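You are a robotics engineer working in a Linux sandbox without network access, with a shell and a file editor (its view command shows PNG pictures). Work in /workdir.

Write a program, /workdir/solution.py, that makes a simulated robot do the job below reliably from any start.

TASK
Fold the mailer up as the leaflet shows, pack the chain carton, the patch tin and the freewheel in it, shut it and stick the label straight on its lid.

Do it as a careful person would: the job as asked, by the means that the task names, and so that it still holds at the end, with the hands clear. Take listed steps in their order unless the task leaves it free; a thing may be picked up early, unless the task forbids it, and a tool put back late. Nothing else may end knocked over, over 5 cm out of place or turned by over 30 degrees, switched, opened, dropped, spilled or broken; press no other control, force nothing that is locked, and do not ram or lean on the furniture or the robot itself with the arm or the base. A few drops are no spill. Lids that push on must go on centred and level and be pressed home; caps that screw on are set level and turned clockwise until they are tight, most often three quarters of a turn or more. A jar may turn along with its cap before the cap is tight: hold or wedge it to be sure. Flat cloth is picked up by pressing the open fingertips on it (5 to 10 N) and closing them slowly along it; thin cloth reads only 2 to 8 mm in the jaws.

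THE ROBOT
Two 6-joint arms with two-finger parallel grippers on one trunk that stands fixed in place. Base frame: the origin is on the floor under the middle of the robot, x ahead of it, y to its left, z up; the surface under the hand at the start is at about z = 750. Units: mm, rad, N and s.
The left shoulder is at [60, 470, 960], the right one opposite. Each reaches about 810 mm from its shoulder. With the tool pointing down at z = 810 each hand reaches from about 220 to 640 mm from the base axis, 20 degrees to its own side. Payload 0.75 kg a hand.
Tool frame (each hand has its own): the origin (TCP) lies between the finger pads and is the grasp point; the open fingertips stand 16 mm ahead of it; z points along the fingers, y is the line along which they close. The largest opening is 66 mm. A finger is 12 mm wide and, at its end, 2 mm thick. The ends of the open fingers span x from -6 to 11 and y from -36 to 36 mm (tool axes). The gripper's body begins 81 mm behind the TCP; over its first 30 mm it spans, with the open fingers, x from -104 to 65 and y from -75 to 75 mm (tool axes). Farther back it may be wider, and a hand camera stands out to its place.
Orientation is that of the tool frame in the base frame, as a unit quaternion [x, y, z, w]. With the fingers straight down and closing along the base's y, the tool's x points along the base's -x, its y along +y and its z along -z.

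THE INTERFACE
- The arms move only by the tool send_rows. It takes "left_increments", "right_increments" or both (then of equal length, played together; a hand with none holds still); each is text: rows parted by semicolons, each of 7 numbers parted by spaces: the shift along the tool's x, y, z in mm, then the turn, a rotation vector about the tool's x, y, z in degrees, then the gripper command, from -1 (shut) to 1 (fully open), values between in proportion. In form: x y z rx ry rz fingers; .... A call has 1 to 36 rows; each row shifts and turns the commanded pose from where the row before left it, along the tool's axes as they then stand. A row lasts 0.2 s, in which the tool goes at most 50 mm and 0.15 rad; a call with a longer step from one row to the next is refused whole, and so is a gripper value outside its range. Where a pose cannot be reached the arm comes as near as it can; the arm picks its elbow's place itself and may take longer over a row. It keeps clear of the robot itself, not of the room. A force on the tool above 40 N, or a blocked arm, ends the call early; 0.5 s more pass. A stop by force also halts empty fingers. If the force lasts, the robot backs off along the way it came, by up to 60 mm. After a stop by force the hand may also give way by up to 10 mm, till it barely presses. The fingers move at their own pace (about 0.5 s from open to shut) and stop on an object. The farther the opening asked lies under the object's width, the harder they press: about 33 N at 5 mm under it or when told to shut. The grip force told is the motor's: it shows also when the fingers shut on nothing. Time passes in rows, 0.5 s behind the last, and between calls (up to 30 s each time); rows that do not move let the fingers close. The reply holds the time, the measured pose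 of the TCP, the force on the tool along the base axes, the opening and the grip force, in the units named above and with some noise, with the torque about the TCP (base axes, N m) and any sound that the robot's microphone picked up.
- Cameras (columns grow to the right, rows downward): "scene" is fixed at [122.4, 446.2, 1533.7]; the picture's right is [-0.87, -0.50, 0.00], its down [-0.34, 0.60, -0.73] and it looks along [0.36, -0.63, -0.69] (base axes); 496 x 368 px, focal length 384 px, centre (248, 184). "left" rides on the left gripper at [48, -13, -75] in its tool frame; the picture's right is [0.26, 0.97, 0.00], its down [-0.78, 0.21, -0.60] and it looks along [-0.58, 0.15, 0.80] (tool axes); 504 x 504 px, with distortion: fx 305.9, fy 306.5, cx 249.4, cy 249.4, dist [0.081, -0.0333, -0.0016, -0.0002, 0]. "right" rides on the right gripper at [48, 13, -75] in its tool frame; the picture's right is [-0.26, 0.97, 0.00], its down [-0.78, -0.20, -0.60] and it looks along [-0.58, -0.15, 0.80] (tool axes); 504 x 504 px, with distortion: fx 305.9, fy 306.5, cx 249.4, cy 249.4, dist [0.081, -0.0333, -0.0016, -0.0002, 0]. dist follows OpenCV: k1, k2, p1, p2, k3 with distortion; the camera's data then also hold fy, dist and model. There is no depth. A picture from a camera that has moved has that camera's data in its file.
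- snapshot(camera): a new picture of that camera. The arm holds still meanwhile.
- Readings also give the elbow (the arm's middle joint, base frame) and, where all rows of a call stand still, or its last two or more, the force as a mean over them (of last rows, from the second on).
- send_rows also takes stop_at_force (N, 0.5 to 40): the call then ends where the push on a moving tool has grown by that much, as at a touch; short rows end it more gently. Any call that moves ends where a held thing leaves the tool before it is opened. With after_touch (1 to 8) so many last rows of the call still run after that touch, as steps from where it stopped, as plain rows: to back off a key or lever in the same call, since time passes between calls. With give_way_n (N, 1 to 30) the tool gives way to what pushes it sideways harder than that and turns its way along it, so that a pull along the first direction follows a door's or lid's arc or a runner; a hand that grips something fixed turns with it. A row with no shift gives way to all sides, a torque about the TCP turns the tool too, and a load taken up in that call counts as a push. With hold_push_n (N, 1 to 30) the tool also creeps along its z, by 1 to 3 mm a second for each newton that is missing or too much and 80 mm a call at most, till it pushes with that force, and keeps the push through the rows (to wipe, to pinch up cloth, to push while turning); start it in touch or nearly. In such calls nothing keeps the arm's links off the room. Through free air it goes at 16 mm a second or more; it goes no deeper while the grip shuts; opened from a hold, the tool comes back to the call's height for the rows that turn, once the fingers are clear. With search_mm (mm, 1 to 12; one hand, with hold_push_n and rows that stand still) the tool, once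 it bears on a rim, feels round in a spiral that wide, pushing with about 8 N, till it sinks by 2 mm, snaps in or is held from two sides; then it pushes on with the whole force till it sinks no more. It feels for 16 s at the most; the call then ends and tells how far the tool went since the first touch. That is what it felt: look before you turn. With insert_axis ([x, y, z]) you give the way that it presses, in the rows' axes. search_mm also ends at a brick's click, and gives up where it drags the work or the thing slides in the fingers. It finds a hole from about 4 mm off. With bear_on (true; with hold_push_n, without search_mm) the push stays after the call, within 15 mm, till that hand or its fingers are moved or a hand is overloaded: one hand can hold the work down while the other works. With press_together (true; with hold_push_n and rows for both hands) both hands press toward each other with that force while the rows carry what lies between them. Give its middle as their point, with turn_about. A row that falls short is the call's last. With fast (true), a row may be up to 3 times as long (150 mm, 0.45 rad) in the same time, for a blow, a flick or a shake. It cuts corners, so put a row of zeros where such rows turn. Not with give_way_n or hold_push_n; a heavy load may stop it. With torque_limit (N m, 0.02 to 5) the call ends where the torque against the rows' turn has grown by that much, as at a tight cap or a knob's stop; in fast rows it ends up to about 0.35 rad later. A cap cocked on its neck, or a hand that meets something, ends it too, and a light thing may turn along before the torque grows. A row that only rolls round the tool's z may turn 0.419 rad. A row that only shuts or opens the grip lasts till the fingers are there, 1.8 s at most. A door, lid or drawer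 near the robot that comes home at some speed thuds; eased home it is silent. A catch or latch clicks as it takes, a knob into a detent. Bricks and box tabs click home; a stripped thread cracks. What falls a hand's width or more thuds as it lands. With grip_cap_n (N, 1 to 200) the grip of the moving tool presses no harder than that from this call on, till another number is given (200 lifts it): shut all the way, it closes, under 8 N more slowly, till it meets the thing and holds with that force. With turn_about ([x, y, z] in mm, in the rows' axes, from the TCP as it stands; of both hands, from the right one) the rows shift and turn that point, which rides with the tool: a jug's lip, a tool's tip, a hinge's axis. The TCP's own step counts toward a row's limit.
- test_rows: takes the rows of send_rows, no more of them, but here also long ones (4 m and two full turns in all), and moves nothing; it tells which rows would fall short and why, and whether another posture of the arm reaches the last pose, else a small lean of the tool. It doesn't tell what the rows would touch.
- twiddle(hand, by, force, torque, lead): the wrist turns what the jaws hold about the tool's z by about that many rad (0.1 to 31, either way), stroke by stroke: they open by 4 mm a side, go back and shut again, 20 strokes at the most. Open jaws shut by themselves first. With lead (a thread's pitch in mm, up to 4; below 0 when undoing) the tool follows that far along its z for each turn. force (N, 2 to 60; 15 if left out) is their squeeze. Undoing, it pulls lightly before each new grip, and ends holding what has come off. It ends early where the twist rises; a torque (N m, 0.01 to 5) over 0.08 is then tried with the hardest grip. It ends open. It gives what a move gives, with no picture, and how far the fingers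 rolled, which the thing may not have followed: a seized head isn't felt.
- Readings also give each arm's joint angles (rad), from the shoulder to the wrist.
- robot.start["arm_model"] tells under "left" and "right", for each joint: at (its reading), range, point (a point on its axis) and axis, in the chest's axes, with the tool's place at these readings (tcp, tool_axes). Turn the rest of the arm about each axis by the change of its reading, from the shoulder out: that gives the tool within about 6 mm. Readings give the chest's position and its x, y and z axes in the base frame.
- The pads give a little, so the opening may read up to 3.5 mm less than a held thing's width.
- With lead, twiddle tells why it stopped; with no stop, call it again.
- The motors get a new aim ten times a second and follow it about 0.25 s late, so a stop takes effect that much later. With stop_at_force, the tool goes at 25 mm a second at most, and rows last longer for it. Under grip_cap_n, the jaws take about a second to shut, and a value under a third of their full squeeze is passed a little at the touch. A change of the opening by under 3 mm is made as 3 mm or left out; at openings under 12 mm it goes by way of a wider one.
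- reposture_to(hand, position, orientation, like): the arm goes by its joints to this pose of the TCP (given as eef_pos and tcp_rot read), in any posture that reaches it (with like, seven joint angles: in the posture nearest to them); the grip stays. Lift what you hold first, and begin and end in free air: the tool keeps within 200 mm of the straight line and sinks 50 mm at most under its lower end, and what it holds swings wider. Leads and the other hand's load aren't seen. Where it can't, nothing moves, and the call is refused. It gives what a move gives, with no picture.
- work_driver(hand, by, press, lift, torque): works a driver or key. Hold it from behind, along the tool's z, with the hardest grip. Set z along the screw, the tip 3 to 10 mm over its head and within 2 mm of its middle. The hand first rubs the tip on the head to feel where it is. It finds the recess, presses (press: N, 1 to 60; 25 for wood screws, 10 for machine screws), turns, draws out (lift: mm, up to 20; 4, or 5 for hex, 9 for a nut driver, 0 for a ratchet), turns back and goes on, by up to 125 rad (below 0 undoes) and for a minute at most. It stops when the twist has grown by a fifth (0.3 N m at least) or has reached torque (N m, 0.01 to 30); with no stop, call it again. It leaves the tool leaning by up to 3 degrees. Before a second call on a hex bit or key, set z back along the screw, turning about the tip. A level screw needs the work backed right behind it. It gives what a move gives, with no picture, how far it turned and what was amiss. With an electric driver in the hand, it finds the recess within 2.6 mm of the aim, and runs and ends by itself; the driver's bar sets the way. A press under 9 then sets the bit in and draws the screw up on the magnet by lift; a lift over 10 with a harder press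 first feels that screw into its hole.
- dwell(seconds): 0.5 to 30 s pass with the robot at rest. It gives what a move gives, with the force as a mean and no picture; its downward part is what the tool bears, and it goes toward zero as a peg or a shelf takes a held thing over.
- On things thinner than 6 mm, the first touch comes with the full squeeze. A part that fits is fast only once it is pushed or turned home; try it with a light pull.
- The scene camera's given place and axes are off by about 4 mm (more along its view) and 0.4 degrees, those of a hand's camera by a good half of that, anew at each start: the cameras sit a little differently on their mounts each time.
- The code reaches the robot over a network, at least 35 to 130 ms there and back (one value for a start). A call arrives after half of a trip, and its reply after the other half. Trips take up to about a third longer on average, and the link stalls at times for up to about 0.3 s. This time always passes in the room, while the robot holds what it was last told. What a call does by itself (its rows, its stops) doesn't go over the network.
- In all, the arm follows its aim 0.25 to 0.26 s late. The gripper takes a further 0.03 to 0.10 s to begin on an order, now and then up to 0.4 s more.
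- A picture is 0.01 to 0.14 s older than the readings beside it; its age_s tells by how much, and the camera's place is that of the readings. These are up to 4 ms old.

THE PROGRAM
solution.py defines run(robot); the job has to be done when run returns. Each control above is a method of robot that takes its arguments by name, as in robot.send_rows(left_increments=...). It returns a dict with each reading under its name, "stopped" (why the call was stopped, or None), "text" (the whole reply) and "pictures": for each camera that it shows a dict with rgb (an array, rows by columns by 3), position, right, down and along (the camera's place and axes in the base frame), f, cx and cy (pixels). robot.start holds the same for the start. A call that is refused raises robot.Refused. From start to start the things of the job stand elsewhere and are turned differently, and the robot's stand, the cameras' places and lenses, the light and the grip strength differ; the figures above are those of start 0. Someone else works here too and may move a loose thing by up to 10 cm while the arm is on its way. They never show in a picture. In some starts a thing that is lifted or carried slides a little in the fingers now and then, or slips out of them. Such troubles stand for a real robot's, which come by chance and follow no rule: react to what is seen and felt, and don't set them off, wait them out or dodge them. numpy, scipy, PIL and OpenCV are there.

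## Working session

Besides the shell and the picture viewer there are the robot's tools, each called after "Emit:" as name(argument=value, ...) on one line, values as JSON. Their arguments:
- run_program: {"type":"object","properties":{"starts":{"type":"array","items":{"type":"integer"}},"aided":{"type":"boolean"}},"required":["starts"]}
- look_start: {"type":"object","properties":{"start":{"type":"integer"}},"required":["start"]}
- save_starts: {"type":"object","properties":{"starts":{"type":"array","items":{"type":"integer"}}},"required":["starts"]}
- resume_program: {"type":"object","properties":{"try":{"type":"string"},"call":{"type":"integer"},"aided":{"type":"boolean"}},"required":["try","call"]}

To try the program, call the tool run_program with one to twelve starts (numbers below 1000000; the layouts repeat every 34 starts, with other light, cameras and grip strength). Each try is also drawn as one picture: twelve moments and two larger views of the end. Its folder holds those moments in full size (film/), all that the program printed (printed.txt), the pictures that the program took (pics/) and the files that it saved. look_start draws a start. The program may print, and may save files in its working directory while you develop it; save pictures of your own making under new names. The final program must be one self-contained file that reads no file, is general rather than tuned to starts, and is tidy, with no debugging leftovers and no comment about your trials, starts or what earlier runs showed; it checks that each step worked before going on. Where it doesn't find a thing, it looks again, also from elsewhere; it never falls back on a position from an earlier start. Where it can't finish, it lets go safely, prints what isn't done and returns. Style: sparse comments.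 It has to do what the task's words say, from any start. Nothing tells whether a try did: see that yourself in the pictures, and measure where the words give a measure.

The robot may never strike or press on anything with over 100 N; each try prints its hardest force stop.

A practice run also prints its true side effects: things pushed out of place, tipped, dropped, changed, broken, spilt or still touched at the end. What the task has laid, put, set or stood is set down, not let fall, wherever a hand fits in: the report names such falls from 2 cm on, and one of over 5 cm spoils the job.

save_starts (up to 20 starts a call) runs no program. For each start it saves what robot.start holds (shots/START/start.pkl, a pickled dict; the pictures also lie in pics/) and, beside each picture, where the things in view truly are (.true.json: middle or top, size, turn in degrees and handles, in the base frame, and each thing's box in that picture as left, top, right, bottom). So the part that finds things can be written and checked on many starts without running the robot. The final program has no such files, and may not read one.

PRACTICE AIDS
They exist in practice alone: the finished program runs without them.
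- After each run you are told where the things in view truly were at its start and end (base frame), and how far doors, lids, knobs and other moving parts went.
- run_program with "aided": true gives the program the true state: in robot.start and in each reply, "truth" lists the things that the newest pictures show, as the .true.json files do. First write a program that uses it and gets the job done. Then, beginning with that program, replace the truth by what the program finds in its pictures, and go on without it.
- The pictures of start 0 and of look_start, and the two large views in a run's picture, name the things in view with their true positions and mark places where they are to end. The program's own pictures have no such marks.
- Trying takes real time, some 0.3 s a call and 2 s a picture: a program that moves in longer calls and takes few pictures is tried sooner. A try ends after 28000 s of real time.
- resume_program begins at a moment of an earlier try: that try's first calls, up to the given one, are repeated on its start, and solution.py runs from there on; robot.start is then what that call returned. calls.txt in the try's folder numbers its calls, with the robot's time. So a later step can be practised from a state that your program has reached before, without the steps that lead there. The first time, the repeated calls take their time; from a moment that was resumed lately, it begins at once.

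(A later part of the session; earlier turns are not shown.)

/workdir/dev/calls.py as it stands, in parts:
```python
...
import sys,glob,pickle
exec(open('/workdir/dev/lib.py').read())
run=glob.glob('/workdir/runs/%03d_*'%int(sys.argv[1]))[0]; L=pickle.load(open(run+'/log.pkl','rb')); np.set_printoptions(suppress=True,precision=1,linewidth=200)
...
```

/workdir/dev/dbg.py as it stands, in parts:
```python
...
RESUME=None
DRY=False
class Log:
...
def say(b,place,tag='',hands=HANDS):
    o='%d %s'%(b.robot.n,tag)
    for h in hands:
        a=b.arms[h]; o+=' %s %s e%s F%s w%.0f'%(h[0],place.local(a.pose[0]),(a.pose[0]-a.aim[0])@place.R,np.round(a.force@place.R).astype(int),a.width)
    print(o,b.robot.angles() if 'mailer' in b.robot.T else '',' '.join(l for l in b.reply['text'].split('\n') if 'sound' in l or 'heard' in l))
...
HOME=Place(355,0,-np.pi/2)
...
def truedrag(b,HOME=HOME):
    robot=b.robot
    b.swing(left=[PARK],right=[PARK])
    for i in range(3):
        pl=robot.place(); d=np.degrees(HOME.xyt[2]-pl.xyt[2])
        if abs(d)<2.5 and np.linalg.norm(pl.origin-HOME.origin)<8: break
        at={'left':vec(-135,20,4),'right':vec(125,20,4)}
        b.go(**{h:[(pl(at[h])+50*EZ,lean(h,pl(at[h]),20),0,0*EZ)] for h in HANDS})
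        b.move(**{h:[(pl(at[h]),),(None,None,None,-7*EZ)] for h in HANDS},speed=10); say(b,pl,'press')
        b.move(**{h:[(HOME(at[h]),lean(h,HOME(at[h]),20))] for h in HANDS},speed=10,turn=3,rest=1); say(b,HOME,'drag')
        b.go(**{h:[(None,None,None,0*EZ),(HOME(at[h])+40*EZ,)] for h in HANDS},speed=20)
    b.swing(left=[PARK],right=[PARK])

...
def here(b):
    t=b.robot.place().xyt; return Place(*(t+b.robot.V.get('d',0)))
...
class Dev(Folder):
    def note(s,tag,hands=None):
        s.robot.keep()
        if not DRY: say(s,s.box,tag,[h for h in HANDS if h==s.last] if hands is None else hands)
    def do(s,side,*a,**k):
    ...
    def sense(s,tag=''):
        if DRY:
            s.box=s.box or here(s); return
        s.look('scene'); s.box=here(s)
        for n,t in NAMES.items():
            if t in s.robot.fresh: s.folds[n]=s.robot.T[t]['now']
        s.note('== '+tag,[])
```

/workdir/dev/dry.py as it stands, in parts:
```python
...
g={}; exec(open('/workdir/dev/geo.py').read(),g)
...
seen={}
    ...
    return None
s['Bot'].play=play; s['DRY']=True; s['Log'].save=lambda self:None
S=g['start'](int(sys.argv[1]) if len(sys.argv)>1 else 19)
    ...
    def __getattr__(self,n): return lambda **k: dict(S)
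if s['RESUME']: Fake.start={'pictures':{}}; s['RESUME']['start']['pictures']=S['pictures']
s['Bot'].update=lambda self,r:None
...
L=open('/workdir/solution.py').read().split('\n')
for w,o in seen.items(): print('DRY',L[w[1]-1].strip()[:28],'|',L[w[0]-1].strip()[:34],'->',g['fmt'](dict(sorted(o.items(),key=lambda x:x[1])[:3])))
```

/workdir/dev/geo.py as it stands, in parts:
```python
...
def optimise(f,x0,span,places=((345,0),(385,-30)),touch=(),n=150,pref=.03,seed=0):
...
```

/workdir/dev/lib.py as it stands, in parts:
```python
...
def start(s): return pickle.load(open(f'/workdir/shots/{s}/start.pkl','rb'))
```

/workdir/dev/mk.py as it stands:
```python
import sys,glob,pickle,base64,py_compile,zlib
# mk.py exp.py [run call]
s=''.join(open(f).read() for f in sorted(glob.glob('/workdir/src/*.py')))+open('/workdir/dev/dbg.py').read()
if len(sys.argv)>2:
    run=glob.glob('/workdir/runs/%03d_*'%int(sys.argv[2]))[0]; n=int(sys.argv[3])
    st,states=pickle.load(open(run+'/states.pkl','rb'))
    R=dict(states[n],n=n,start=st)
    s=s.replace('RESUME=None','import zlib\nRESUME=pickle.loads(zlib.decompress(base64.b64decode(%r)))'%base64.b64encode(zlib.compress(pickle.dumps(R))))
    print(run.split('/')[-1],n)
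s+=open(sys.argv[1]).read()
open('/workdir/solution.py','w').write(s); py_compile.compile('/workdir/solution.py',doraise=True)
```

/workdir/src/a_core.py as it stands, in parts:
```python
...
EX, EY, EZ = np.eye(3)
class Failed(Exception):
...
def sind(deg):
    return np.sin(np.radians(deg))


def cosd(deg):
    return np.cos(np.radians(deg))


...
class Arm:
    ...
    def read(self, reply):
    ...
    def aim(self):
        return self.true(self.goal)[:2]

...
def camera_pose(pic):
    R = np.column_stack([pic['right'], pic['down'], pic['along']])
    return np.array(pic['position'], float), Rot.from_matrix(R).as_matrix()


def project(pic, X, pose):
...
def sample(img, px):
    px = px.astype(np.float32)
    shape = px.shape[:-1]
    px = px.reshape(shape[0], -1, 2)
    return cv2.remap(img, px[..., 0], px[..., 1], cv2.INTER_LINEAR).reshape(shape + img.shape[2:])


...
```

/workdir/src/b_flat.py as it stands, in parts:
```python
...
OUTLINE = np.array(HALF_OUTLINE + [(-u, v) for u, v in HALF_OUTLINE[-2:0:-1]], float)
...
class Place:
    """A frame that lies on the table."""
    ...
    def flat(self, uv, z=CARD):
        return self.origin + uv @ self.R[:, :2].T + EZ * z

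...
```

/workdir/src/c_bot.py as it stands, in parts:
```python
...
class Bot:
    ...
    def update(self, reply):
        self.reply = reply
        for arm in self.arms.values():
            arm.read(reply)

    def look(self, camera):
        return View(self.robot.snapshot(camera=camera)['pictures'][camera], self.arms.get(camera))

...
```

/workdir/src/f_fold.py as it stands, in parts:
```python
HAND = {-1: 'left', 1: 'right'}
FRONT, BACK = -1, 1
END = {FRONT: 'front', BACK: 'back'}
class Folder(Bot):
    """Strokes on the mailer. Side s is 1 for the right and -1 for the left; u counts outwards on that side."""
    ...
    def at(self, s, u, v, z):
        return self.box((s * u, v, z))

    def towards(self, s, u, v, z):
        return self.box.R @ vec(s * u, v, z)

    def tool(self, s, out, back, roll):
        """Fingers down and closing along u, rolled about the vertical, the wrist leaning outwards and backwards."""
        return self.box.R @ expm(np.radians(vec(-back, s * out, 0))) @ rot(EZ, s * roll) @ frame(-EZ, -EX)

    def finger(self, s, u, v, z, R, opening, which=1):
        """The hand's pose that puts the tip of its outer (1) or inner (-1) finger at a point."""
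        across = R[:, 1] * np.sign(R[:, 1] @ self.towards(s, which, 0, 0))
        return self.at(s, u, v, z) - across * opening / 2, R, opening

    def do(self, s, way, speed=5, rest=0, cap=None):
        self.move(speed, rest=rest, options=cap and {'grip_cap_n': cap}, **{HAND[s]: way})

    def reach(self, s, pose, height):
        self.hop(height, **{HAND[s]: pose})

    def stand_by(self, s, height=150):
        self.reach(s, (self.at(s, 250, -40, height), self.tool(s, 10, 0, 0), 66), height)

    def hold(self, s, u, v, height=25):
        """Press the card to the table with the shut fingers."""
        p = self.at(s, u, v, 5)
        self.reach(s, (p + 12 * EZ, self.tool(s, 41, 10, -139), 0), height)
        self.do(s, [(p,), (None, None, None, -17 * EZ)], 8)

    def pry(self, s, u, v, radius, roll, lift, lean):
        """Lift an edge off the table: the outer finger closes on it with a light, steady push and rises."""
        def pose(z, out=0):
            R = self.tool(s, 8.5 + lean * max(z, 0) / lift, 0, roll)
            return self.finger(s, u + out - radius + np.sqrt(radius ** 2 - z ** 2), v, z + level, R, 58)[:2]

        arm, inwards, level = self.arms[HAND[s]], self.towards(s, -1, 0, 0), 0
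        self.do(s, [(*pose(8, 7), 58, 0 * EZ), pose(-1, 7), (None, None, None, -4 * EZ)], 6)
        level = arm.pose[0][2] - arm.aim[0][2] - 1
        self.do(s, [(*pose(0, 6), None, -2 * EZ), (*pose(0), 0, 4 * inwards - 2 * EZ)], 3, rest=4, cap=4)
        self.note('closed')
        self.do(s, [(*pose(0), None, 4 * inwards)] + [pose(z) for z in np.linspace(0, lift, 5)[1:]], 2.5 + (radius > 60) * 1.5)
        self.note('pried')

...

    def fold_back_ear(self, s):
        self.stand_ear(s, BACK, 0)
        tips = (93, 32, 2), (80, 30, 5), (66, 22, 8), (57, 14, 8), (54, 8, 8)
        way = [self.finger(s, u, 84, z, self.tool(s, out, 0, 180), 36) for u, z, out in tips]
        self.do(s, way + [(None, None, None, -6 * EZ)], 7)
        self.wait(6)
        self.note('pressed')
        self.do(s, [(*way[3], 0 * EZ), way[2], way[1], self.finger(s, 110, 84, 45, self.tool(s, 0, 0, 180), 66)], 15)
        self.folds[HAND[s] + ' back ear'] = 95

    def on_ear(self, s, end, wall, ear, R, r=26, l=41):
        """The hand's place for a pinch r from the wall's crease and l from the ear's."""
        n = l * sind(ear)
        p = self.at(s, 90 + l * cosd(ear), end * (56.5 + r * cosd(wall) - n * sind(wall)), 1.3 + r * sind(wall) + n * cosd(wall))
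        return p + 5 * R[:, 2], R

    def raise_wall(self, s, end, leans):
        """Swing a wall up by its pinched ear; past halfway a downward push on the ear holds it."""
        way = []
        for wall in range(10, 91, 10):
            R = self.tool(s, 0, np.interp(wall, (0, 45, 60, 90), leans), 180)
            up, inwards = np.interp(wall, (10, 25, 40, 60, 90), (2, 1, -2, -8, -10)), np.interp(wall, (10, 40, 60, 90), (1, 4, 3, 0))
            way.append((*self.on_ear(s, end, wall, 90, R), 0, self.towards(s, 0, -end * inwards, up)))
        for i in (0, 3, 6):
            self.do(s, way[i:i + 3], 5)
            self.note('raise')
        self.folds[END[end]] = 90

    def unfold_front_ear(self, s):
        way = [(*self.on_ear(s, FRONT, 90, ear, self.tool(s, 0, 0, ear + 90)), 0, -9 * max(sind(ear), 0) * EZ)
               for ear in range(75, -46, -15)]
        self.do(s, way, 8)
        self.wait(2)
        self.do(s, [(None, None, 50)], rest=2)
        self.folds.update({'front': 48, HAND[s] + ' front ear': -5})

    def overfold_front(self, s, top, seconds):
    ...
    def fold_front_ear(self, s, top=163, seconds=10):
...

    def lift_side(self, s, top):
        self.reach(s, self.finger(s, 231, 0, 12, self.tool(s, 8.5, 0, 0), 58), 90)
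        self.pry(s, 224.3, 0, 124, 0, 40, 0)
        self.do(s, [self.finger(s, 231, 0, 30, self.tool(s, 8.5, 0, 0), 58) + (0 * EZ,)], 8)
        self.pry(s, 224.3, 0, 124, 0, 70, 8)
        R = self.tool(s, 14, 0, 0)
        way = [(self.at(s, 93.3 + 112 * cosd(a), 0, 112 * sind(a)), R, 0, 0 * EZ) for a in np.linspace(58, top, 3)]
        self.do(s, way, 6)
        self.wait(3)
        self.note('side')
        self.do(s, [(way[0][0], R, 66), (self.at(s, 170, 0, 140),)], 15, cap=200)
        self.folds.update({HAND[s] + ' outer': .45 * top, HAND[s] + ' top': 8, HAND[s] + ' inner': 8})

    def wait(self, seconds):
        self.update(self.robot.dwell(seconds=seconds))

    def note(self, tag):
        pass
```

```bash
cd /workdir; python3 - <<'E'
s=open('src/f_fold.py').read()
a=s.index('    def pry('); b=s.index('    def fold_back_ear')
s=s[:a]+'''    def pry(self, s, u, v, radius, roll, lean):
        """Lift an edge off the table: the outer finger closes on it with a light, steady push and rises."""
        def pose(z, out=0):
            R = self.tool(s, 8.5 + lean * max(z, 0) / 20, 0, roll)
            return self.finger(s, u + out - radius + np.sqrt(radius ** 2 - z ** 2), v, z + level, R, 58)[:2]

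        arm, inwards, level = self.arms[HAND[s]], self.towards(s, -1, 0, 0), 0
        self.do(s, [(*pose(8, 8), 58, 0 * EZ), pose(-1, 8), (None, None, None, -4 * EZ)], 6)
        level = max(arm.pose[0][2] - arm.aim[0][2] - 3, 0)
        self.do(s, [(*pose(-1), 0, 4 * inwards - 3 * EZ)], 3, rest=4, cap=4)
        self.note('closed')
        self.do(s, [(None, None, None, 4 * inwards)] + [pose(z) for z in (0, 1, 2, 3, 4, 5.5, 7, 9, 11, 14, 17, 20, 23)], 5)
        self.note('pried')

    def stand_up(self, s, u, v, radius, roll, grip):
        """Stand a flat panel upright by its outer edge and pinch it."""
        def beside(z):
            return self.finger(s, u + 8, v, z, self.tool(s, 8.5, 0, roll), 58)

        self.reach(s, beside(12), 80)
        self.pry(s, u, v, radius, roll, 0)
        for attempt in range(3):
            self.do(s, [(*beside(20), 0 * EZ)], 8)
            self.pry(s, u, v, radius, roll, 9)
            self.do(s, [(*self.finger(s, u - .58 * radius, v, 23, self.tool(s, 16, 0, roll), 40)[:2], None, 0 * EZ), grip], 4, rest=4)
            self.note('stood')
            if self.arms[HAND[s]].width > 1.2:
                return self.do(s, [(None, None, 9), (None,), (None, None, 0)], rest=4, cap=200)
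            self.do(s, [(self.at(s, u - 25, v, 75), None, 58), beside(70)], 15)
        raise Failed('the card does not come up')

    def stand_ear(self, s, end, lean):
        self.stand_up(s, 142.5, end * 84, 52, 165, self.on_ear(s, end, 0, 90, self.tool(s, 0, lean, 180)))

'''+s[b:]
a=s.index('    def lift_side('); b=s.index('    def wait')
s=s[:a]+'''    def lift_side(self, s, top, roll=0):
        def pose(outer, inner):
            R = self.tool(s, 90 - inner, 0, roll)
            return self.at(s, 93.3 + 63 * cosd(outer) + 42 * cosd(inner), 0, 63 * sind(outer) + 42 * sind(inner)), R

        self.stand_up(s, 224.3, 0, 65, roll, (self.at(s, 161, 0, 42), self.tool(s, 0, 0, roll)))
        for outer in np.linspace(0, top, 7)[1:]:
            self.do(s, [pose(outer, 90 + outer / 8)], 6)
            self.note('side')
        self.wait(5)
        self.do(s, [pose(60, 80), (None, None, 66), (self.at(s, 160, 0, 150),)], 12)
        self.folds.update({HAND[s] + ' outer': .5 * top, HAND[s] + ' top': 10, HAND[s] + ' inner': 10})

'''+s[b:]
open('src/f_fold.py','w').write(s)
E
cat > dev/e30.py <<'E'
@guarded
def run(b,robot,V):
    b.hold(-1,-10,10); b.lift_side(1,85); b.stand_by(1,150); b.sense('side')
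E
python3 dev/mk.py dev/e30.py 47 171 && python3 dev/dry.py
```

```text
047_start19 171
DRY b.hold(-1,-10,10); b.lift_si | self.reach(s, (p + 12 * EZ, self.t -> l:d405|left front ear 6
DRY b.hold(-1,-10,10); b.lift_si | self.do(s, [(p,), (None, None, Non -> l:d405|left front ear -4
DRY b.hold(-1,-10,10); b.lift_si | self.reach(s, beside(12), 80) -> l:d405|left front ear -4
DRY b.hold(-1,-10,10); b.lift_si | self.do(s, [(*pose(8, 8), 58, 0 *  -> l:d405|left front ear -4
DRY b.hold(-1,-10,10); b.lift_si | self.do(s, [(*pose(-1), 0, 4 * inw -> l:d405|left front ear -4
DRY b.hold(-1,-10,10); b.lift_si | self.do(s, [(None, None, None, 4 * -> l:d405|left front ear -4
DRY b.hold(-1,-10,10); b.lift_si | self.do(s, [(*beside(20), 0 * EZ)] -> l:d405|left front ear -4
DRY b.hold(-1,-10,10); b.lift_si | self.do(s, [(*self.finger(s, u - . -> l:d405|left front ear -4
DRY b.hold(-1,-10,10); b.lift_si | return self.do(s, [(None, None, 9) -> l:d405|left front ear -4
DRY b.hold(-1,-10,10); b.lift_si | self.do(s, [pose(outer, 90 + outer -> l:d405|left front ear -4
DRY b.hold(-1,-10,10); b.lift_si | self.do(s, [pose(60, 80), (None, N -> l:d405|left front ear -4
DRY b.hold(-1,-10,10); b.lift_si | self.reach(s, (self.at(s, 250, -40 -> l:d405|left front ear -4
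```

```bash
cd /workdir; sed -i 's/-10,10/10,26/' dev/e30.py; python3 dev/mk.py dev/e30.py 47 171 && python3 dev/dry.py | head -3
```

```text
047_start19 171
```

Emit:
resume_program(try="047_start19", call=171, aided=true)

```text
start 19: the program ran to its end; ended at 354 s after 42 calls; force stops 0; side effects: spares box is still touched; picture: runs/050_start19/film.png
truly, at the start (base frame, mm): mailer middle [372.0, -137.0, 751.0], turned -95.0 degrees; chain carton middle [560.0, 206.0, 759.0], turned 68.0 degrees; mailer inside top [376.0, -137.0, 753.0], turned -95.0 degrees; patch tin middle [429.0, 210.0, 758.0], turned 79.0 degrees; freewheel middle [348.0, 291.0, 758.0], turned 173.0 degrees; mailer left inner wall middle [390.0, 56.0, 751.0], turned to 0.0 degrees (shut 90.0, open 0.0); mailer left wall top middle [387.0, 22.0, 751.0], turned to 0.0 degrees (shut 90.0, open 0.0); mailer left outer wall middle [383.0, -13.0, 751.0], turned to -0.0 degrees (shut 90.0, open 0.0); mailer left front ear middle [296.0, -14.0, 751.0], turned to -0.0 degrees (shut 90.0, open 0.0); mailer front wall middle [284.0, -129.0, 751.0], turned to 0.0 degrees (shut 90.0, open 0.0); mailer right front ear middle [275.0, -243.0, 751.0], turned to -0.0 degrees (shut 90.0, open 0.0); mailer left back ear middle [469.0, -31.0, 751.0], turned to 0.0 degrees (shut 90.0, open 0.0); mailer right outer wall middle [360.0, -261.0, 751.0], turned to -0.0 degrees (shut 90.0, open 0.0); mailer back wall middle [460.0, -145.0, 751.0], turned to -0.0 degrees (shut 90.0, open 0.0); mailer right wall top middle [357.0, -296.0, 751.0], turned to 0.0 degrees (shut 90.0, open 0.0); mailer right back ear middle [447.0, -260.0, 751.0], turned to 0.0 degrees (shut 90.0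, open 0.0)
truly, at the end (base frame, mm): mailer middle [383.0, -30.0, 751.0], turned -92.0 degrees; chain carton middle [560.0, 206.0, 759.0], turned 68.0 degrees; mailer inside top [387.0, -30.0, 753.0], turned -92.0 degrees; patch tin middle [436.0, 233.0, 758.0], turned 74.0 degrees; freewheel middle [348.0, 291.0, 758.0], turned 173.0 degrees; label middle [484.0, -493.0, 825.0], turned -111.0 degrees; mailer back wall middle [472.0, -33.0, 751.0], turned to 0.0 degrees (shut 90.0, open 0.0); mailer front wall middle [327.0, -28.0, 783.0], turned to 89.4 degrees (shut 90.0, open 0.0); mailer left outer wall middle [387.0, 95.0, 752.0], turned to 0.8 degrees (shut 90.0, open 0.0); mailer left back ear middle [474.0, 82.0, 752.0], turned to 1.3 degrees (shut 90.0, open 0.0); mailer right front ear middle [349.0, -118.0, 782.0], turned to 91.1 degrees (shut 90.0, open 0.0); mailer left front ear middle [322.0, 85.0, 782.0], turned to -19.8 degrees (shut 90.0, open 0.0); mailer right inner wall middle [379.0, -180.0, 832.0], turned to 6.8 degrees (shut 90.0, open 0.0); mailer right outer wall middle [380.0, -145.0, 774.0], turned to 45.8 degrees (shut 90.0, open 0.0); mailer lid middle [558.0, -35.0, 752.0], turned to 0.0 degrees (shut 90.0, open 0.0); mailer right wall top middle [379.0, -169.0, 800.0], turned to 18.7 degrees (shut 90.0, open 0.0)
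truly, parts that move: mailer left inner wall turns from 90 (shut) to 0 (open) degrees: 0 at the start, 0 to 0.1 on the way, 0.1 at the end; mailer left wall top turns from 90 (shut) to 0 (open) degrees: 0 at the start, 0 to 0 on the way, 0 at the end; mailer left outer wall turns from 90 (shut) to 0 (open) degrees: -0 at the start, -0 to 1.4 on the way, 0.8 at the end; mailer left front ear turns from 90 (shut) to 0 (open) degrees: -0 at the start, -19.8 to -0 on the way, -19.8 at the end; mailer front wall turns from 90 (shut) to 0 (open) degrees: 0 at the start, 0 to 89.5 on the way, 89.4 at the end; mailer right front ear turns from 90 (shut) to 0 (open) degrees: -0 at the start, -0 to 91.2 on the way, 91.1 at the end; mailer left back ear turns from 90 (shut) to 0 (open) degrees: 0 at the start, 0 to 1.3 on the way, 1.3 at the end; mailer right outer wall turns from 90 (shut) to 0 (open) degrees: -0 at the start, -0 to 84.6 on the way, 45.8 at the end
181 closed r [199.3   3.8   5.6] e[3.7 3.8 2.2] F[12 -5 14] w51 [385 -30 751 y-91 t0] FW90 LFE-20 RBE102 RFE91 
183 pried r [196.7   3.6  23.3] e[ 5.3  3.7 -4.2] F[10  0 -5] w51 [385 -30 751 y-91 t0] FW90 LFE-20 RBE102 RFE91 RIW8 RWT8 
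189 closed r [197.5   4.4   5.9] e[1.9 4.5 2.6] F[11 -6 11] w55 [385 -29 751 y-91 t0] FW90 LFE-20 RBE102 RFE91 
191 pried r [197.    3.7  30.4] e[ 4.3  3.7 -2. ] F[ 1  6 -5] w51 [385 -29 751 y-91 t0] FW90 LFE-20 RBE102 RFE91 RIW9 RWT9 
193 stood r [162.9   5.5  42.1] e[1.9 5.5 0.1] F[ 3 -2  3] w16 [385 -29 751 y-91 t0] FW90 LFE-20 RBE102 RFE91 RIW19 ROW13 RWT44 
197 side r [153.7   4.8  54.5] e[ 0.6  4.8 -2.9] F[-2  2 -8] w2 [385 -30 751 y-91 t0] FW90 LFE-20 RBE102 RFE91 RIW22 ROW24 RWT44 
199 side r [144.5   3.3  68.4] e[-1.6  3.3 -3.4] F[-2  0 -7] w2 [384 -30 751 y-91 t0] FW89 LFE-20 RBE102 RFE91 RIW18 ROW39 RWT34 
201 side r [134.7   1.2  79.5] e[-1.1  1.2 -4.9] F[ 4 -5 -7] w2 [383 -30 752 y-92 t0] FW89 LFE-20 RBE102 RFE91 RIW15 ROW50 RWT27 
203 side r [124.1   1.1  88.1] e[ 1.3  1.1 -6.2] F[ 5 -6 -8] w2 [383 -31 753 y-92 t1] FW89 LFE-20 RBE102 RFE91 RIW12 ROW60 RWT22 
205 side r [109.9   1.6  93.4] e[ 2.4  1.6 -7.6] F[ 8 -8 -8] w2 [384 -31 754 y-92 t1] FW89 LFE-20 RBE102 RFE91 RIW8 ROW72 RWT18 
207 side r [95.1  2.3 95.7] e[ 4.1  2.3 -8.3] F[13 -8 -7] w2 [384 -31 754 y-91 t1] FW89 LFE-20 RBE102 RFE91 RIW4 ROW84 RWT12 
213 == side [383 -30 751 y-92 t0] FW89 LFE-20 RFE91 RIW7 ROW46 RWT19
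```

```bash
cd /workdir; cat >> dev/geo.py <<'E'
def folder(pl):
    b=Folder.__new__(Folder); b.box=pl; return b
def FF(**k):
    F={}
    for n,a in k.items():
        F[{'F':'front','B':'back','LID':'lid','FLAP':'flap'}.get(n) or {'L':'left ','R':'right '}[n[0]]+{'F':'front ear','B':'back ear','O':'outer','T':'top','I':'inner','W':'wing'}[n[1]]]=a
    return F
E
cat dev/lib.py; cat > tmp/a.py <<'E'
exec(open('/workdir/dev/geo.py').read())
def f1(pl,u,v,o,bk,r):
    b=folder(pl); H=(b.at(1,u,v,5),b.tool(1,o,bk,r),0); F=FF(RB=102)
    L=[b.finger(-1,150,84,2,b.tool(-1,8.5,0,165),58),(*b.on_ear(-1,1,0,90,b.tool(-1,0,0,180)),0),b.finger(-1,54,84,8,b.tool(-1,8,0,180),36)]
    return [(F,dict(right=H,left=l)) for l in L]
optimise(f1,(35,60,35,0,-139),(25,30,15,25,50),touch=('back',))
def f2(pl,u,v,o,bk,r):
    b=folder(pl); H=(b.at(1,u,v,5),b.tool(1,o,bk,r),0); F=FF(RB=102,LB=102,F=89,RF=91,RO=46,RT=19,RI=7)
    return [(dict(F,**FF(LF=e)),dict(right=H,left=(*b.on_ear(-1,-1,89,e,b.tool(-1,0,0,e-90),38,38),0))) for e in (-15,30,75,120,160)]
optimise(f2,(30,25,25,10,-139),(35,30,20,25,90),touch=('left front','front'))
def f3(pl,u,v,o,bk,r,l0,l1,l2,lo):
    b=folder(pl); H=(b.at(1,u,v,5),b.tool(1,o,bk,r),0); F=FF(RB=102,LB=90,F=89,RF=91,LF=91,RO=46,RT=19,RI=7)
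    return [(dict(F,back=w),dict(right=H,left=(*b.on_ear(-1,1,w,90,b.tool(-1,lo,l,180)),0))) for w,l in ((0,l0),(45,l1),(90,l2))]
optimise(f3,(10,15,20,-10,-180,20,-25,-22,0),(35,30,20,20,60,5,5,8,0),touch=('left back',))
E
python3 tmp/a.py
```

```text
import pickle,glob,sys
src=''.join(open(f).read() for f in sorted(glob.glob('/workdir/src/*.py')))
exec(compile(src,'src','exec'))
np.set_printoptions(suppress=True, precision=2, linewidth=220)
def start(s): return pickle.load(open(f'/workdir/shots/{s}/start.pkl','rb'))
[  38   59   36    0 -145] l:q1 2 l:rail|r:cam 15 l:rail|r:rail 15 l:f+|left wing 17 r:q4 18
[ 16  35  26  11 -49] l:d405|r:cam 5 r:f-|right back ear 8 l:q5 10 l:d405|r:mount 12 r:f+|back 13
[  35  -15   18   -4 -179   15  -21  -21    0] l:q1 -90 l:rail|r:rail -4 l:f+|left front ear -0 l:f-|left front ear 1 r:f+|right front ear 6
```

```bash
cd /workdir; cat > tmp/a.py <<'E'
exec(open('/workdir/dev/geo.py').read())
P=((320,5),(345,-15))
def f1(pl,u,v,o,bk,r):
    b=folder(pl); H=(b.at(1,u,v,5),b.tool(1,o,bk,r),0); F=FF(RB=102)
    L=[b.finger(-1,150,84,2,b.tool(-1,8.5,0,165),58),(*b.on_ear(-1,1,0,90,b.tool(-1,0,0,180)),0),b.finger(-1,54,84,8,b.tool(-1,8,0,180),36)]
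    return [(F,dict(right=H,left=l)) for l in L]
optimise(f1,(35,65,35,0,-139),(25,30,15,25,50),P,touch=('back',))
def f2(pl,u,v,o,bk,r):
    b=folder(pl); H=(b.at(1,u,v,5),b.tool(1,o,bk,r),0); F=FF(RB=102,LB=102,F=89,RF=91)
    return [(dict(F,**FF(LF=e)),dict(right=H,left=(*b.on_ear(-1,-1,89,e,b.tool(-1,0,0,e-90),38,38),0))) for e in (-15,30,75,120,160)]
optimise(f2,(50,25,41,10,-139),(35,30,20,25,60),P,touch=('left front','front'))
def f3(pl,u,v,o,bk,r,l0,l1,l2,o0,o1,o2):
    b=folder(pl); H=(b.at(1,u,v,5),b.tool(1,o,bk,r),0); F=FF(RB=102,LB=90,F=89,RF=91,LF=91,RO=46,RT=19,RI=7)
    return [(dict(F,back=w),dict(right=H,left=(*b.on_ear(-1,1,w,90,b.tool(-1,lo,l,180)),0))) for w,l,lo in ((0,l0,o0),(45,l1,o1),(90,l2,o2))]
optimise(f3,(20,10,20,-10,-180,12,-28,-18,5,5,3),(35,30,20,20,60,8,5,8,10,10,6),P,touch=('left back','left front'),n=250)
E
python3 tmp/a.py
```

```text
[  38   64   38   -1 -138] l:q1 14 l:rail|r:cam 15 r:q4 15 l:f+|left wing 17 l:f-|left outer 18
[  65    6   38   19 -165] l:q5 7 r:f+|right outer 14 r:f-|right back ear 14 l:d405|r:rail 14 r:q5 15
[  33    6   11  -16 -135   14  -28  -23   12    9    4] r:f-|front 5 r:f+|right front ear 6 l:rail|r:rail 7 r:rail|right wing 7 r:rail|lid 11
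```

```bash
cd /workdir; python3 - <<'E'
s=open('src/f_fold.py').read()
a=s.index('    def raise_wall('); b=s.index('    def unfold_front_ear')
s=s[:a]+'''    def raise_wall(self, s, end):
        """Swing a wall up by its pinched ear; past halfway a downward push on the ear holds it."""
        outs, leans = {FRONT: ((0, 0, 0, 0), (-20, 25, 25, 0)), BACK: ((12, 9, 7, 3), (14, -28, -28, -20))}[end]
        way = []
        for wall in range(10, 91, 10):
            R = self.tool(s, np.interp(wall, (0, 45, 60, 90), outs), np.interp(wall, (0, 45, 60, 90), leans), 180)
            up, inwards = np.interp(wall, (10, 25, 40, 60, 90), (2, 1, -2, -8, -10)), np.interp(wall, (10, 40, 60, 90), (1, 4, 3, 0))
            way.append((*self.on_ear(s, end, wall, 90, R), 0, self.towards(s, 0, -end * inwards, up)))
        for i in (0, 3, 6):
            self.do(s, way[i:i + 3], 5)
            self.folds[END[end]] = 30 + 10 * i
            self.note('raise')

    def take_back_ear(self, s):
        pose = self.on_ear(s, BACK, 0, self.folds[HAND[s] + ' back ear'] - 6, self.tool(s, 12, 14, 180))
        self.reach(s, (pose[0] - 25 * pose[1][:, 2], pose[1], 40), 80)
        self.do(s, [pose, (None, None, 0)], 8, rest=4)
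        self.note('pinched')

'''+s[b:]
s=s.replace('''    def hold(self, s, u, v, height=25):''','''    def hold(self, s, u, v, height=25, lean=(41, 10, -139)):''').replace("self.tool(s, 41, 10, -139), 0), height)","self.tool(s, *lean), 0), height)")
s=s.replace("42 * cosd(inner), 0, 63 * sind(outer) + 42 * sind(inner)","36 * cosd(inner), 0, 63 * sind(outer) + 36 * sind(inner)")
s=s.replace('''        for outer in np.linspace(0, top, 7)[1:]:
            self.do(s, [pose(outer, 90 + outer / 8)], 6)
            self.note('side')
''','''        self.do(s, [pose(outer, 90 + outer / 8) for outer in np.linspace(10, top, 7)[1:]], 6)
        self.note('side')
''')
s=s.replace("self.folds[HAND[s] + ' back ear'] = 95","self.folds[HAND[s] + ' back ear'] = 102").replace("{HAND[s] + ' outer': .5 * top, HAND[s] + ' top': 10, HAND[s] + ' inner': 10}","{HAND[s] + ' outer': 46, HAND[s] + ' top': 19, HAND[s] + ' inner': 7}")
open('src/f_fold.py','w').write(s)
s=open('dev/dbg.py').read()
s=s.replace("s.box=s.box or here(s); return","s.box=DRY if isinstance(DRY,Place) else s.box or here(s); return")
s=s.replace("        if not DRY: say(s,s.box,tag,","        if not DRY and (tag not in QUIET): say(s,s.box,tag,").replace("DRY=False","DRY=False; QUIET=()",1)
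open('dev/dbg.py','w').write(s)
s=open('dev/dry.py').read()
s=s.replace("s['DRY']=True;","s['DRY']=s['Place'](float(sys.argv[2]),float(sys.argv[3]),-np.pi/2) if len(sys.argv)>3 else True;")
s=s.replace("for w,o in seen.items(): print(","done=set()\nfor w,o in seen.items():\n  key=g['fmt'](dict(sorted(o.items(),key=lambda x:x[1])[:3]))\n  if key not in done: done.add(key); print(")
open('dev/dry.py','w').write(s)
E
cat > dev/e31.py <<'E'
QUIET=('closed','pried')
@guarded
def run(b,robot,V):
    if not DRY: truedrag(b,Place(330,0,-np.pi/2))
    b.sense()
    b.hold(-1,30,85,60); b.fold_back_ear(1); b.stand_by(1,100); b.stand_by(-1,100); b.sense('RB')
    b.hold(1,38,64,100,(38,0,-138)); b.fold_back_ear(-1); b.stand_by(-1,100); b.sense('LB')
    b.hold(1,30,-82); b.stand_ear(-1,FRONT,-20)
    b.hold(1,30,-25); b.sense()
    b.raise_wall(-1,FRONT)
    b.unfold_front_ear(-1); b.stand_by(-1,120)
    b.hold(1,35,20); b.sense('unfolded'); b.folds['front']=42; b.overfold_front(-1,156,15); b.stand_by(-1,120); b.sense('front')
    if b.folds['front']<70: return
    b.hold(1,62,10,25,(38,19,-165)); b.fold_front_ear(-1); b.stand_by(-1,120); b.stand_by(1,120); b.sense('LF')
    b.hold(-1,40,10,120,(26,11,-165)); b.fold_front_ear(1); b.stand_by(1,120); b.sense('RF')
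    b.lift_side(1,85); b.stand_by(1,150); b.stand_by(-1,150); b.sense('side')
    b.hold(1,33,6,150,(11,-16,-135)); b.take_back_ear(-1); b.raise_wall(-1,BACK); b.sense('back')
E
python3 dev/mk.py dev/e31.py 22 59 && python3 dev/dry.py 19 330 0
```

```text
022_start19 59
FAILED the right hand cannot reach [340. -62. 841.] [0.7 0.5 1.7 0.9 1.  3. ]
DRY b.hold(1,38,64,100,(38,0,-13 | self.reach(s, (p + 12 * EZ, self.t -> r:f+|right back ear -15
DRY b.hold(1,30,-82); b.stand_ea | self.reach(s, (p + 12 * EZ, self.t -> r:d405|slab -20
DRY b.hold(1,35,20); b.sense('un | self.reach(s, (tip(start) + self.t -> l:f+|slab -12 l:rail|slab -8 l:body|slab -1
DRY b.hold(1,35,20); b.sense('un | self.do(s, [(tip(a), None, None, s -> l:rail|slab -18
```

```bash
cd /workdir; cat > tmp/top.py <<'E'
exec(open('/workdir/dev/lib.py').read())
import json
def top(s,res=3.2,X=(130,800),Y=(-680,440)):
    S=start(s); pic=S['pictures']['scene']
    xs=np.arange(X[1],X[0],-res); ys=np.arange(Y[1],Y[0],-res)
    P=np.stack(np.broadcast_arrays(xs[:,None],ys[None,:],750.),-1)
    img=sample(pic['rgb'],project(pic,P,camera_pose(pic))).copy()
    px=lambda p:np.round(np.c_[(Y[1]-p[:,1])/res,(X[1]-p[:,0])/res]).astype(np.int32)
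    cv2.polylines(img,[px(Place(335,0,-np.pi/2).flat(OUTLINE))],True,(255,0,0),1)
    cv2.putText(img,str(s),(4,14),0,.5,(255,255,0),1)
    return img
L=[top(int(s)) for s in sys.argv[1:]]
while len(L)%4: L.append(L[0]*0)
cv2.imwrite('/workdir/tmp/m.png',np.vstack([np.hstack(L[i:i+4]) for i in range(0,len(L),4)])[...,::-1])
E
python3 tmp/top.py 5 7 8 12 17 20 27 31 0 1 2 3 4 6 9 10
```

```text
(no output)
```

View /workdir/tmp/m.png

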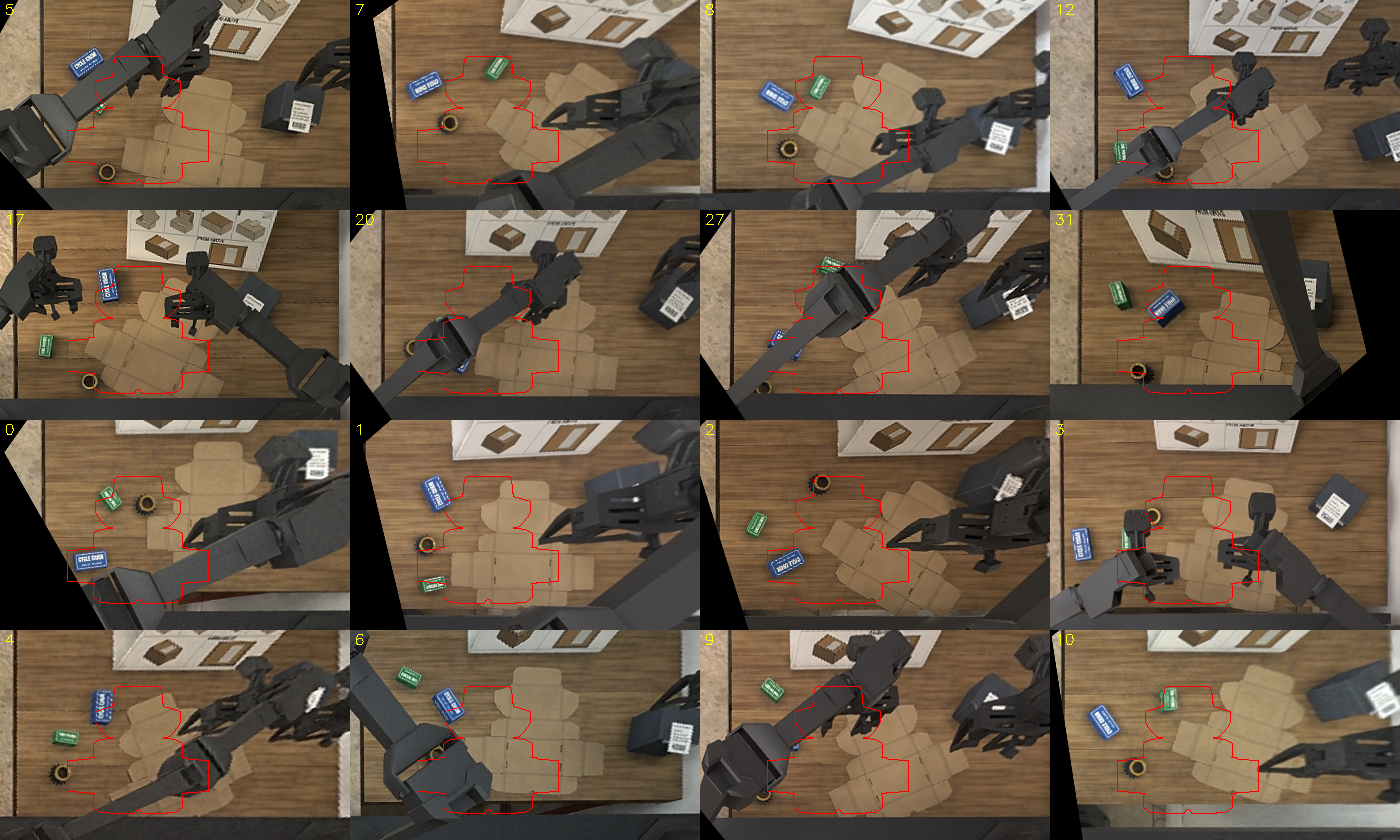

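```bash
cd /workdir; cat > dev/e32.py <<'E'
@guarded
def run(b,robot,V):
    truedrag(b,Place(300,-60,-np.pi/2)); truedrag(b,Place(385,-60,-np.pi/2)); b.look('scene')
E
sed -i 's/for i in range(3):\n        pl=robot.place/XX/' dev/dbg.py; python3 dev/mk.py dev/e32.py
```

```text
(no output)
```

Emit:
run_program(starts=[20], aided=true)

```text
start 20: the program ran to its end; ended at 54 s after 57 calls; force stops 0; side effects: none; picture: runs/051_start20/film.png
truly, at the start (base frame, mm): mailer middle [297.0, -173.0, 751.0], turned -96.0 degrees; chain carton middle [317.0, 125.0, 759.0], turned 59.0 degrees; mailer inside top [300.0, -174.0, 753.0], turned -96.0 degrees; patch tin middle [428.0, 145.0, 758.0], turned 95.0 degrees; freewheel middle [351.0, 249.0, 758.0], turned -139.0 degrees; label middle [453.0, -517.0, 825.0], turned -126.0 degrees; mailer left inner wall middle [318.0, 20.0, 751.0], turned to 0.0 degrees (shut 90.0, open 0.0); mailer left wall top middle [314.0, -15.0, 751.0], turned to 0.0 degrees (shut 90.0, open 0.0); mailer left outer wall middle [310.0, -49.0, 751.0], turned to -0.0 degrees (shut 90.0, open 0.0); mailer left back ear middle [395.0, -69.0, 751.0], turned to 0.0 degrees (shut 90.0, open 0.0); mailer right lid wing middle [459.0, -298.0, 751.0], turned to 0.0 degrees (shut 90.0, open 0.0); mailer right back ear middle [370.0, -297.0, 751.0], turned to 0.0 degrees (shut 90.0, open 0.0); mailer left front ear middle [223.0, -49.0, 751.0], turned to -0.0 degrees (shut 90.0, open 0.0); mailer left lid wing middle [482.0, -88.0, 751.0], turned to 0.0 degrees (shut 90.0, open 0.0); mailer lid middle [470.0, -193.0, 751.0], turned to -0.0 degrees (shut 90.0, open 0.0); mailer right outer wall middle [283.0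, -298.0, 751.0], turned to -0.0 degrees (shut 90.0, open 0.0)
truly, at the end (base frame, mm): mailer middle [373.0, -63.0, 752.0], turned -89.0 degrees; chain carton middle [317.0, 213.0, 759.0], turned 51.0 degrees; mailer inside top [377.0, -62.0, 753.0], turned -89.0 degrees; patch tin middle [442.0, 146.0, 758.0], turned 94.0 degrees; freewheel middle [369.0, 279.0, 758.0], turned -149.0 degrees; label middle [453.0, -517.0, 825.0], turned -126.0 degrees; mailer right inner wall middle [376.0, -257.0, 752.0], turned to -0.0 degrees (shut 90.0, open 0.0); mailer right wall top middle [375.0, -222.0, 752.0], turned to 0.6 degrees (shut 90.0, open 0.0); mailer right outer wall middle [375.0, -188.0, 752.0], turned to 0.0 degrees (shut 90.0, open 0.0); label feeder middle [486.0, -541.0, 787.0], turned -126.0 degrees; mailer right back ear middle [461.0, -176.0, 752.0], turned to 0.1 degrees (shut 90.0, open 0.0); mailer right front ear middle [288.0, -179.0, 752.0], turned to 0.1 degrees (shut 90.0, open 0.0); mailer left inner wall middle [370.0, 132.0, 752.0], turned to -0.1 degrees (shut 90.0, open 0.0); mailer right lid wing middle [550.0, -165.0, 752.0], turned to 0.0 degrees (shut 90.0, open 0.0); mailer left wall top middle [371.0, 97.0, 752.0], turned to 0.7 degrees (shut 90.0, open 0.0); mailer left outer wall middle [371.0, 62.0, 752.0], turned to -0.0 degrees (shut 90.0, open 0.0)
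truly, parts that move: mailer left inner wall turns from 90 (shut) to 0 (open) degrees: 0 at the start, -0.1 to 0.3 on the way, -0.1 at the end; mailer left wall top turns from 90 (shut) to 0 (open) degrees: 0 at the start, -0.2 to 0.7 on the way, 0.7 at the end; mailer left outer wall turns from 90 (shut) to 0 (open) degrees: -0 at the start, -0.1 to -0 on the way, -0 at the end; mailer left back ear turns from 90 (shut) to 0 (open) degrees: 0 at the start, 0 to 0.1 on the way, 0.1 at the end; mailer right lid wing turns from 90 (shut) to 0 (open) degrees: 0 at the start, 0 to 0 on the way, 0 at the end; mailer right back ear turns from 90 (shut) to 0 (open) degrees: 0 at the start, 0 to 0.1 on the way, 0.1 at the end; mailer left front ear turns from 90 (shut) to 0 (open) degrees: -0 at the start, -0 to 0.2 on the way, 0.2 at the end; mailer left lid wing turns from 90 (shut) to 0 (open) degrees: 0 at the start, 0 to 0.1 on the way, 0.1 at the end
6 press l [-133.2   20.3    6.9] e[1.8 0.3 2.9] F[ 2  1 12] w0 r [126.5  19.4   3.3] e[ 1.5 -0.6 -0.7] F[ 2  1 13] w0 [297 -174 751 y-96 t0]  
8 drag l [-131.9   17.9    6.9] e[ 3.1 -2.1  2.9] F[10  4  1] w0 r [129.6  21.9   2.8] e[ 4.6  1.9 -1.2] F[11 -5 12] w0 [302 -89 751 y-91 t0]  
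14 press l [-134.2   20.3    6.4] e[0.8 0.3 2.4] F[-3  0 14] w0 r [126.8  19.8   3. ] e[ 1.8 -0.2 -1. ] F[-1  1 11] w0 [302 -89 751 y-91 t0]  
16 drag l [-132.2   18.8    6.9] e[ 2.8 -1.2  2.9] F[10  4  1] w0 r [128.6  21.1   2.9] e[ 3.6  1.1 -1.1] F[ 9 -4 10] w0 [301 -71 751 y-89 t0]  
22 press l [-134.1   18.9    6.7] e[ 0.9 -1.1  2.7] F[ 2  1 11] w0 r [127.8  19.    3. ] e[ 2.8 -1.  -1. ] F[2 1 9] w0 [301 -72 751 y-89 t0]  
24 drag l [-131.    17.8    6.8] e[ 4.  -2.2  2.8] F[10  3  1] w0 r [128.6  20.3   2.8] e[ 3.6  0.3 -1.2] F[ 9 -4 10] w0 [300 -67 751 y-89 t0]  
34 press l [-132.6   19.     6.5] e[ 2.4 -1.   2.5] F[-2 -3 16] w0 r [125.4  17.8   2.9] e[ 0.4 -2.2 -1.1] F[-1  4  8] w0 [301 -67 751 y-89 t0]  
36 drag l [-128.2   15.4    6.1] e[ 6.8 -4.6  2.1] F[ -7 -12  12] w0 r [122.4  14.8   2.6] e[-2.6 -5.2 -1.4] F[ 5 -9 10] w0 [365 -66 752 y-87 t0]  
42 press l [-132.7   19.9    6.2] e[ 2.3 -0.1  2.2] F[ 1  1 12] w0 r [125.3  17.2   2.9] e[ 0.3 -2.8 -1.1] F[-2  1 10] w0 [366 -65 751 y-88 t0]  
44 drag l [-128.4   14.2    6.4] e[ 6.6 -5.8  2.4] F[-2 -9 12] w0 r [125.4  15.6   2.8] e[ 0.4 -4.4 -1.2] F[  5 -10   9] w0 [373 -64 751 y-88 t0]  
50 press l [-134.1   19.9    6.4] e[ 0.9 -0.1  2.4] F[-6 -5 13] w0 r [126.2  17.4   2.8] e[ 1.2 -2.6 -1.2] F[1 0 6] w0 [373 -64 751 y-88 t0]  
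52 drag l [-128.6   13.6    6.4] e[ 6.4 -6.4  2.4] F[ -5 -12  12] w0 r [126.3  15.7   2.9] e[ 1.2 -4.3 -1.1] F[ 6 -8  6] w0 [373 -64 752 y-89 t0]
```

```bash
cd /workdir; cat > dev/e32.py <<'E'
@guarded
def run(b,robot,V):
    truedrag(b,Place(430,-90,-np.pi/2)); b.look('scene')
E
python3 - <<'E'
s=open('/workdir/dev/dbg.py').read()
s=s.replace("speed=10); say(b,pl,'press')","speed=10)").replace("rest=1); say(b,HOME,'drag')","rest=1); say(b,HOME,'drag',[])")
open('/workdir/dev/dbg.py','w').write(s)
E
python3 dev/mk.py dev/e32.py
```

```text
(no output)
```

Emit:
run_program(starts=[17], aided=true)

```text
start 17: the program ran to its end; ended at 36 s after 29 calls; force stops 0; side effects: none; picture: runs/052_start17/film.png
truly, at the start (base frame, mm): mailer middle [291.0, -48.0, 751.0], turned -115.0 degrees; chain carton middle [549.0, 97.0, 759.0], turned 9.0 degrees; mailer inside top [295.0, -49.0, 753.0], turned -115.0 degrees; patch tin middle [357.0, 296.0, 758.0], turned -8.0 degrees; freewheel middle [243.0, 158.0, 758.0], turned -178.0 degrees; label middle [442.0, -330.0, 825.0], turned -123.0 degrees; mailer right back ear middle [321.0, -188.0, 751.0], turned to 0.0 degrees (shut 90.0, open 0.0); mailer back wall middle [371.0, -85.0, 751.0], turned to -0.0 degrees (shut 90.0, open 0.0); mailer left inner wall middle [373.0, 128.0, 751.0], turned to 0.0 degrees (shut 90.0, open 0.0); mailer right outer wall middle [239.0, -161.0, 751.0], turned to -0.0 degrees (shut 90.0, open 0.0); mailer right lid wing middle [405.0, -217.0, 751.0], turned to 0.0 degrees (shut 90.0, open 0.0); mailer left wall top middle [359.0, 97.0, 751.0], turned to 0.0 degrees (shut 90.0, open 0.0); mailer lid middle [449.0, -121.0, 751.0], turned to -0.0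 degrees (shut 90.0, open 0.0); mailer right wall top middle [224.0, -193.0, 751.0], turned to 0.0 degrees (shut 90.0, open 0.0); mailer left outer wall middle [344.0, 66.0, 751.0], turned to -0.0 degrees (shut 90.0, open 0.0); mailer right inner wall middle [209.0, -224.0, 751.0], turned to 0.0 degrees (shut 90.0, open 0.0)
truly, at the end (base frame, mm): mailer middle [291.0, -48.0, 752.0], turned -115.0 degrees; chain carton middle [549.0, 97.0, 759.0], turned 9.0 degrees; mailer inside top [295.0, -49.0, 753.0], turned -115.0 degrees; patch tin middle [357.0, 296.0, 758.0], turned -8.0 degrees; freewheel middle [243.0, 158.0, 758.0], turned -178.0 degrees; label middle [442.0, -330.0, 825.0], turned -123.0 degrees; label feeder middle [476.0, -352.0, 787.0], turned -123.0 degrees; mailer right lid wing middle [405.0, -217.0, 752.0], turned to 0.0 degrees (shut 90.0, open 0.0); mailer right back ear middle [321.0, -188.0, 751.0], turned to 0.0 degrees (shut 90.0, open 0.0); mailer left inner wall middle [373.0, 128.0, 752.0], turned to 0.0 degrees (shut 90.0, open 0.0); mailer right inner wall middle [209.0, -224.0, 752.0], turned to 0.0 degrees (shut 90.0, open 0.0); mailer tuck flap middle [525.0, -156.0, 752.0], turned to -0.0 degrees (shut 90.0, open 0.0); mailer right wall top middle [224.0, -193.0, 752.0], turned to 0.0 degrees (shut 90.0, open 0.0); mailer lid middle [450.0, -121.0, 752.0], turned to 0.0 degrees (shut 90.0, open 0.0); mailer right outer wall middle [239.0, -161.0, 752.0], turned to -0.0 degrees (shut 90.0, open 0.0); mailer left wall top middle [359.0, 97.0, 751.0], turned to 0.0 degrees (shut 90.0, open 0.0)
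truly, parts that move: mailer right back ear turns from 90 (shut) to 0 (open) degrees: 0 at the start, 0 to 0 on the way, 0 at the end; mailer back wall turns from 90 (shut) to 0 (open) degrees: -0 at the start, -0 to -0 on the way, 0 at the end; mailer left inner wall turns from 90 (shut) to 0 (open) degrees: 0 at the start, 0 to 0 on the way, 0 at the end; mailer right outer wall turns from 90 (shut) to 0 (open) degrees: -0 at the start, -0 to -0 on the way, -0 at the end; mailer right lid wing turns from 90 (shut) to 0 (open) degrees: 0 at the start, 0 to 0 on the way, 0 at the end; mailer left wall top turns from 90 (shut) to 0 (open) degrees: 0 at the start, 0 to 0 on the way, 0 at the end; mailer lid turns from 90 (shut) to 0 (open) degrees: -0 at the start, -0 to -0 on the way, 0 at the end; mailer right wall top turns from 90 (shut) to 0 (open) degrees: 0 at the start, 0 to 0 on the way, 0 at the end
!! 6 right hand would fall short: row 5 (row 5: the arm would meet the robot's body; short by 4.0 mm and 0.0 rad; no clear posture reaches the last pose from here; it does wit
8 drag [291 -48 752 y-115 t0]  
!! 14 right hand would fall short: row 5 (row 5: the arm would meet the robot's body; short by 4.0 mm and 0.0 rad; no clear posture reaches the last pose from here; it does wit
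16 drag [291 -48 752 y-115 t0]  
!! 22 right hand would fall short: row 5 (row 5: the arm would meet the robot's body; short by 5.0 mm and 0.0 rad; no clear posture reaches the last pose from here; it does wit
24 drag [291 -48 752 y-115 t0]
```

```bash
cd /workdir; sed -i "s/at={'left':vec(-135,20,4),'right':vec(125,20,4)}/at={'left':vec(-120,85,4),'right':vec(115,85,4)}/; s/lean(h,pl(at\[h\]),20)/lean(h,pl(at[h]),28)/; s/lean(h,HOME(at\[h\]),20)/lean(h,HOME(at[h]),28)/" dev/dbg.py; sed -i 's/430,-90/410,-60/' dev/e32.py; python3 dev/mk.py dev/e32.py; python3 dev/dry.py 17
```

```text
Traceback (most recent call last):
  File "/workdir/dev/dry.py", line 26, in <module>
    with contextlib.redirect_stdout(buf): s['run'](Fake())
                                          ~~~~~~~~^^^^^^^^
  File "/workdir/solution.py", line 738, in run
    try: f(b,robot,robot.V)
         ~^^^^^^^^^^^^^^^^^
  File "/workdir/solution.py", line 815, in run
    truedrag(b,Place(410,-60,-np.pi/2)); b.look('scene')
    ~~~~~~~~^^^^^^^^^^^^^^^^^^^^^^^^^^^
  File "/workdir/solution.py", line 766, in truedrag
    pl=robot.place(); d=np.degrees(HOME.xyt[2]-pl.xyt[2])
  File "/workdir/solution.py", line 721, in place
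    m=s.T['mailer']; return Place(m['centre'][0],m['centre'][1],np.radians(m['yaw']))
      ~~~^^^^^^^^^^
KeyError: 'mailer'
```

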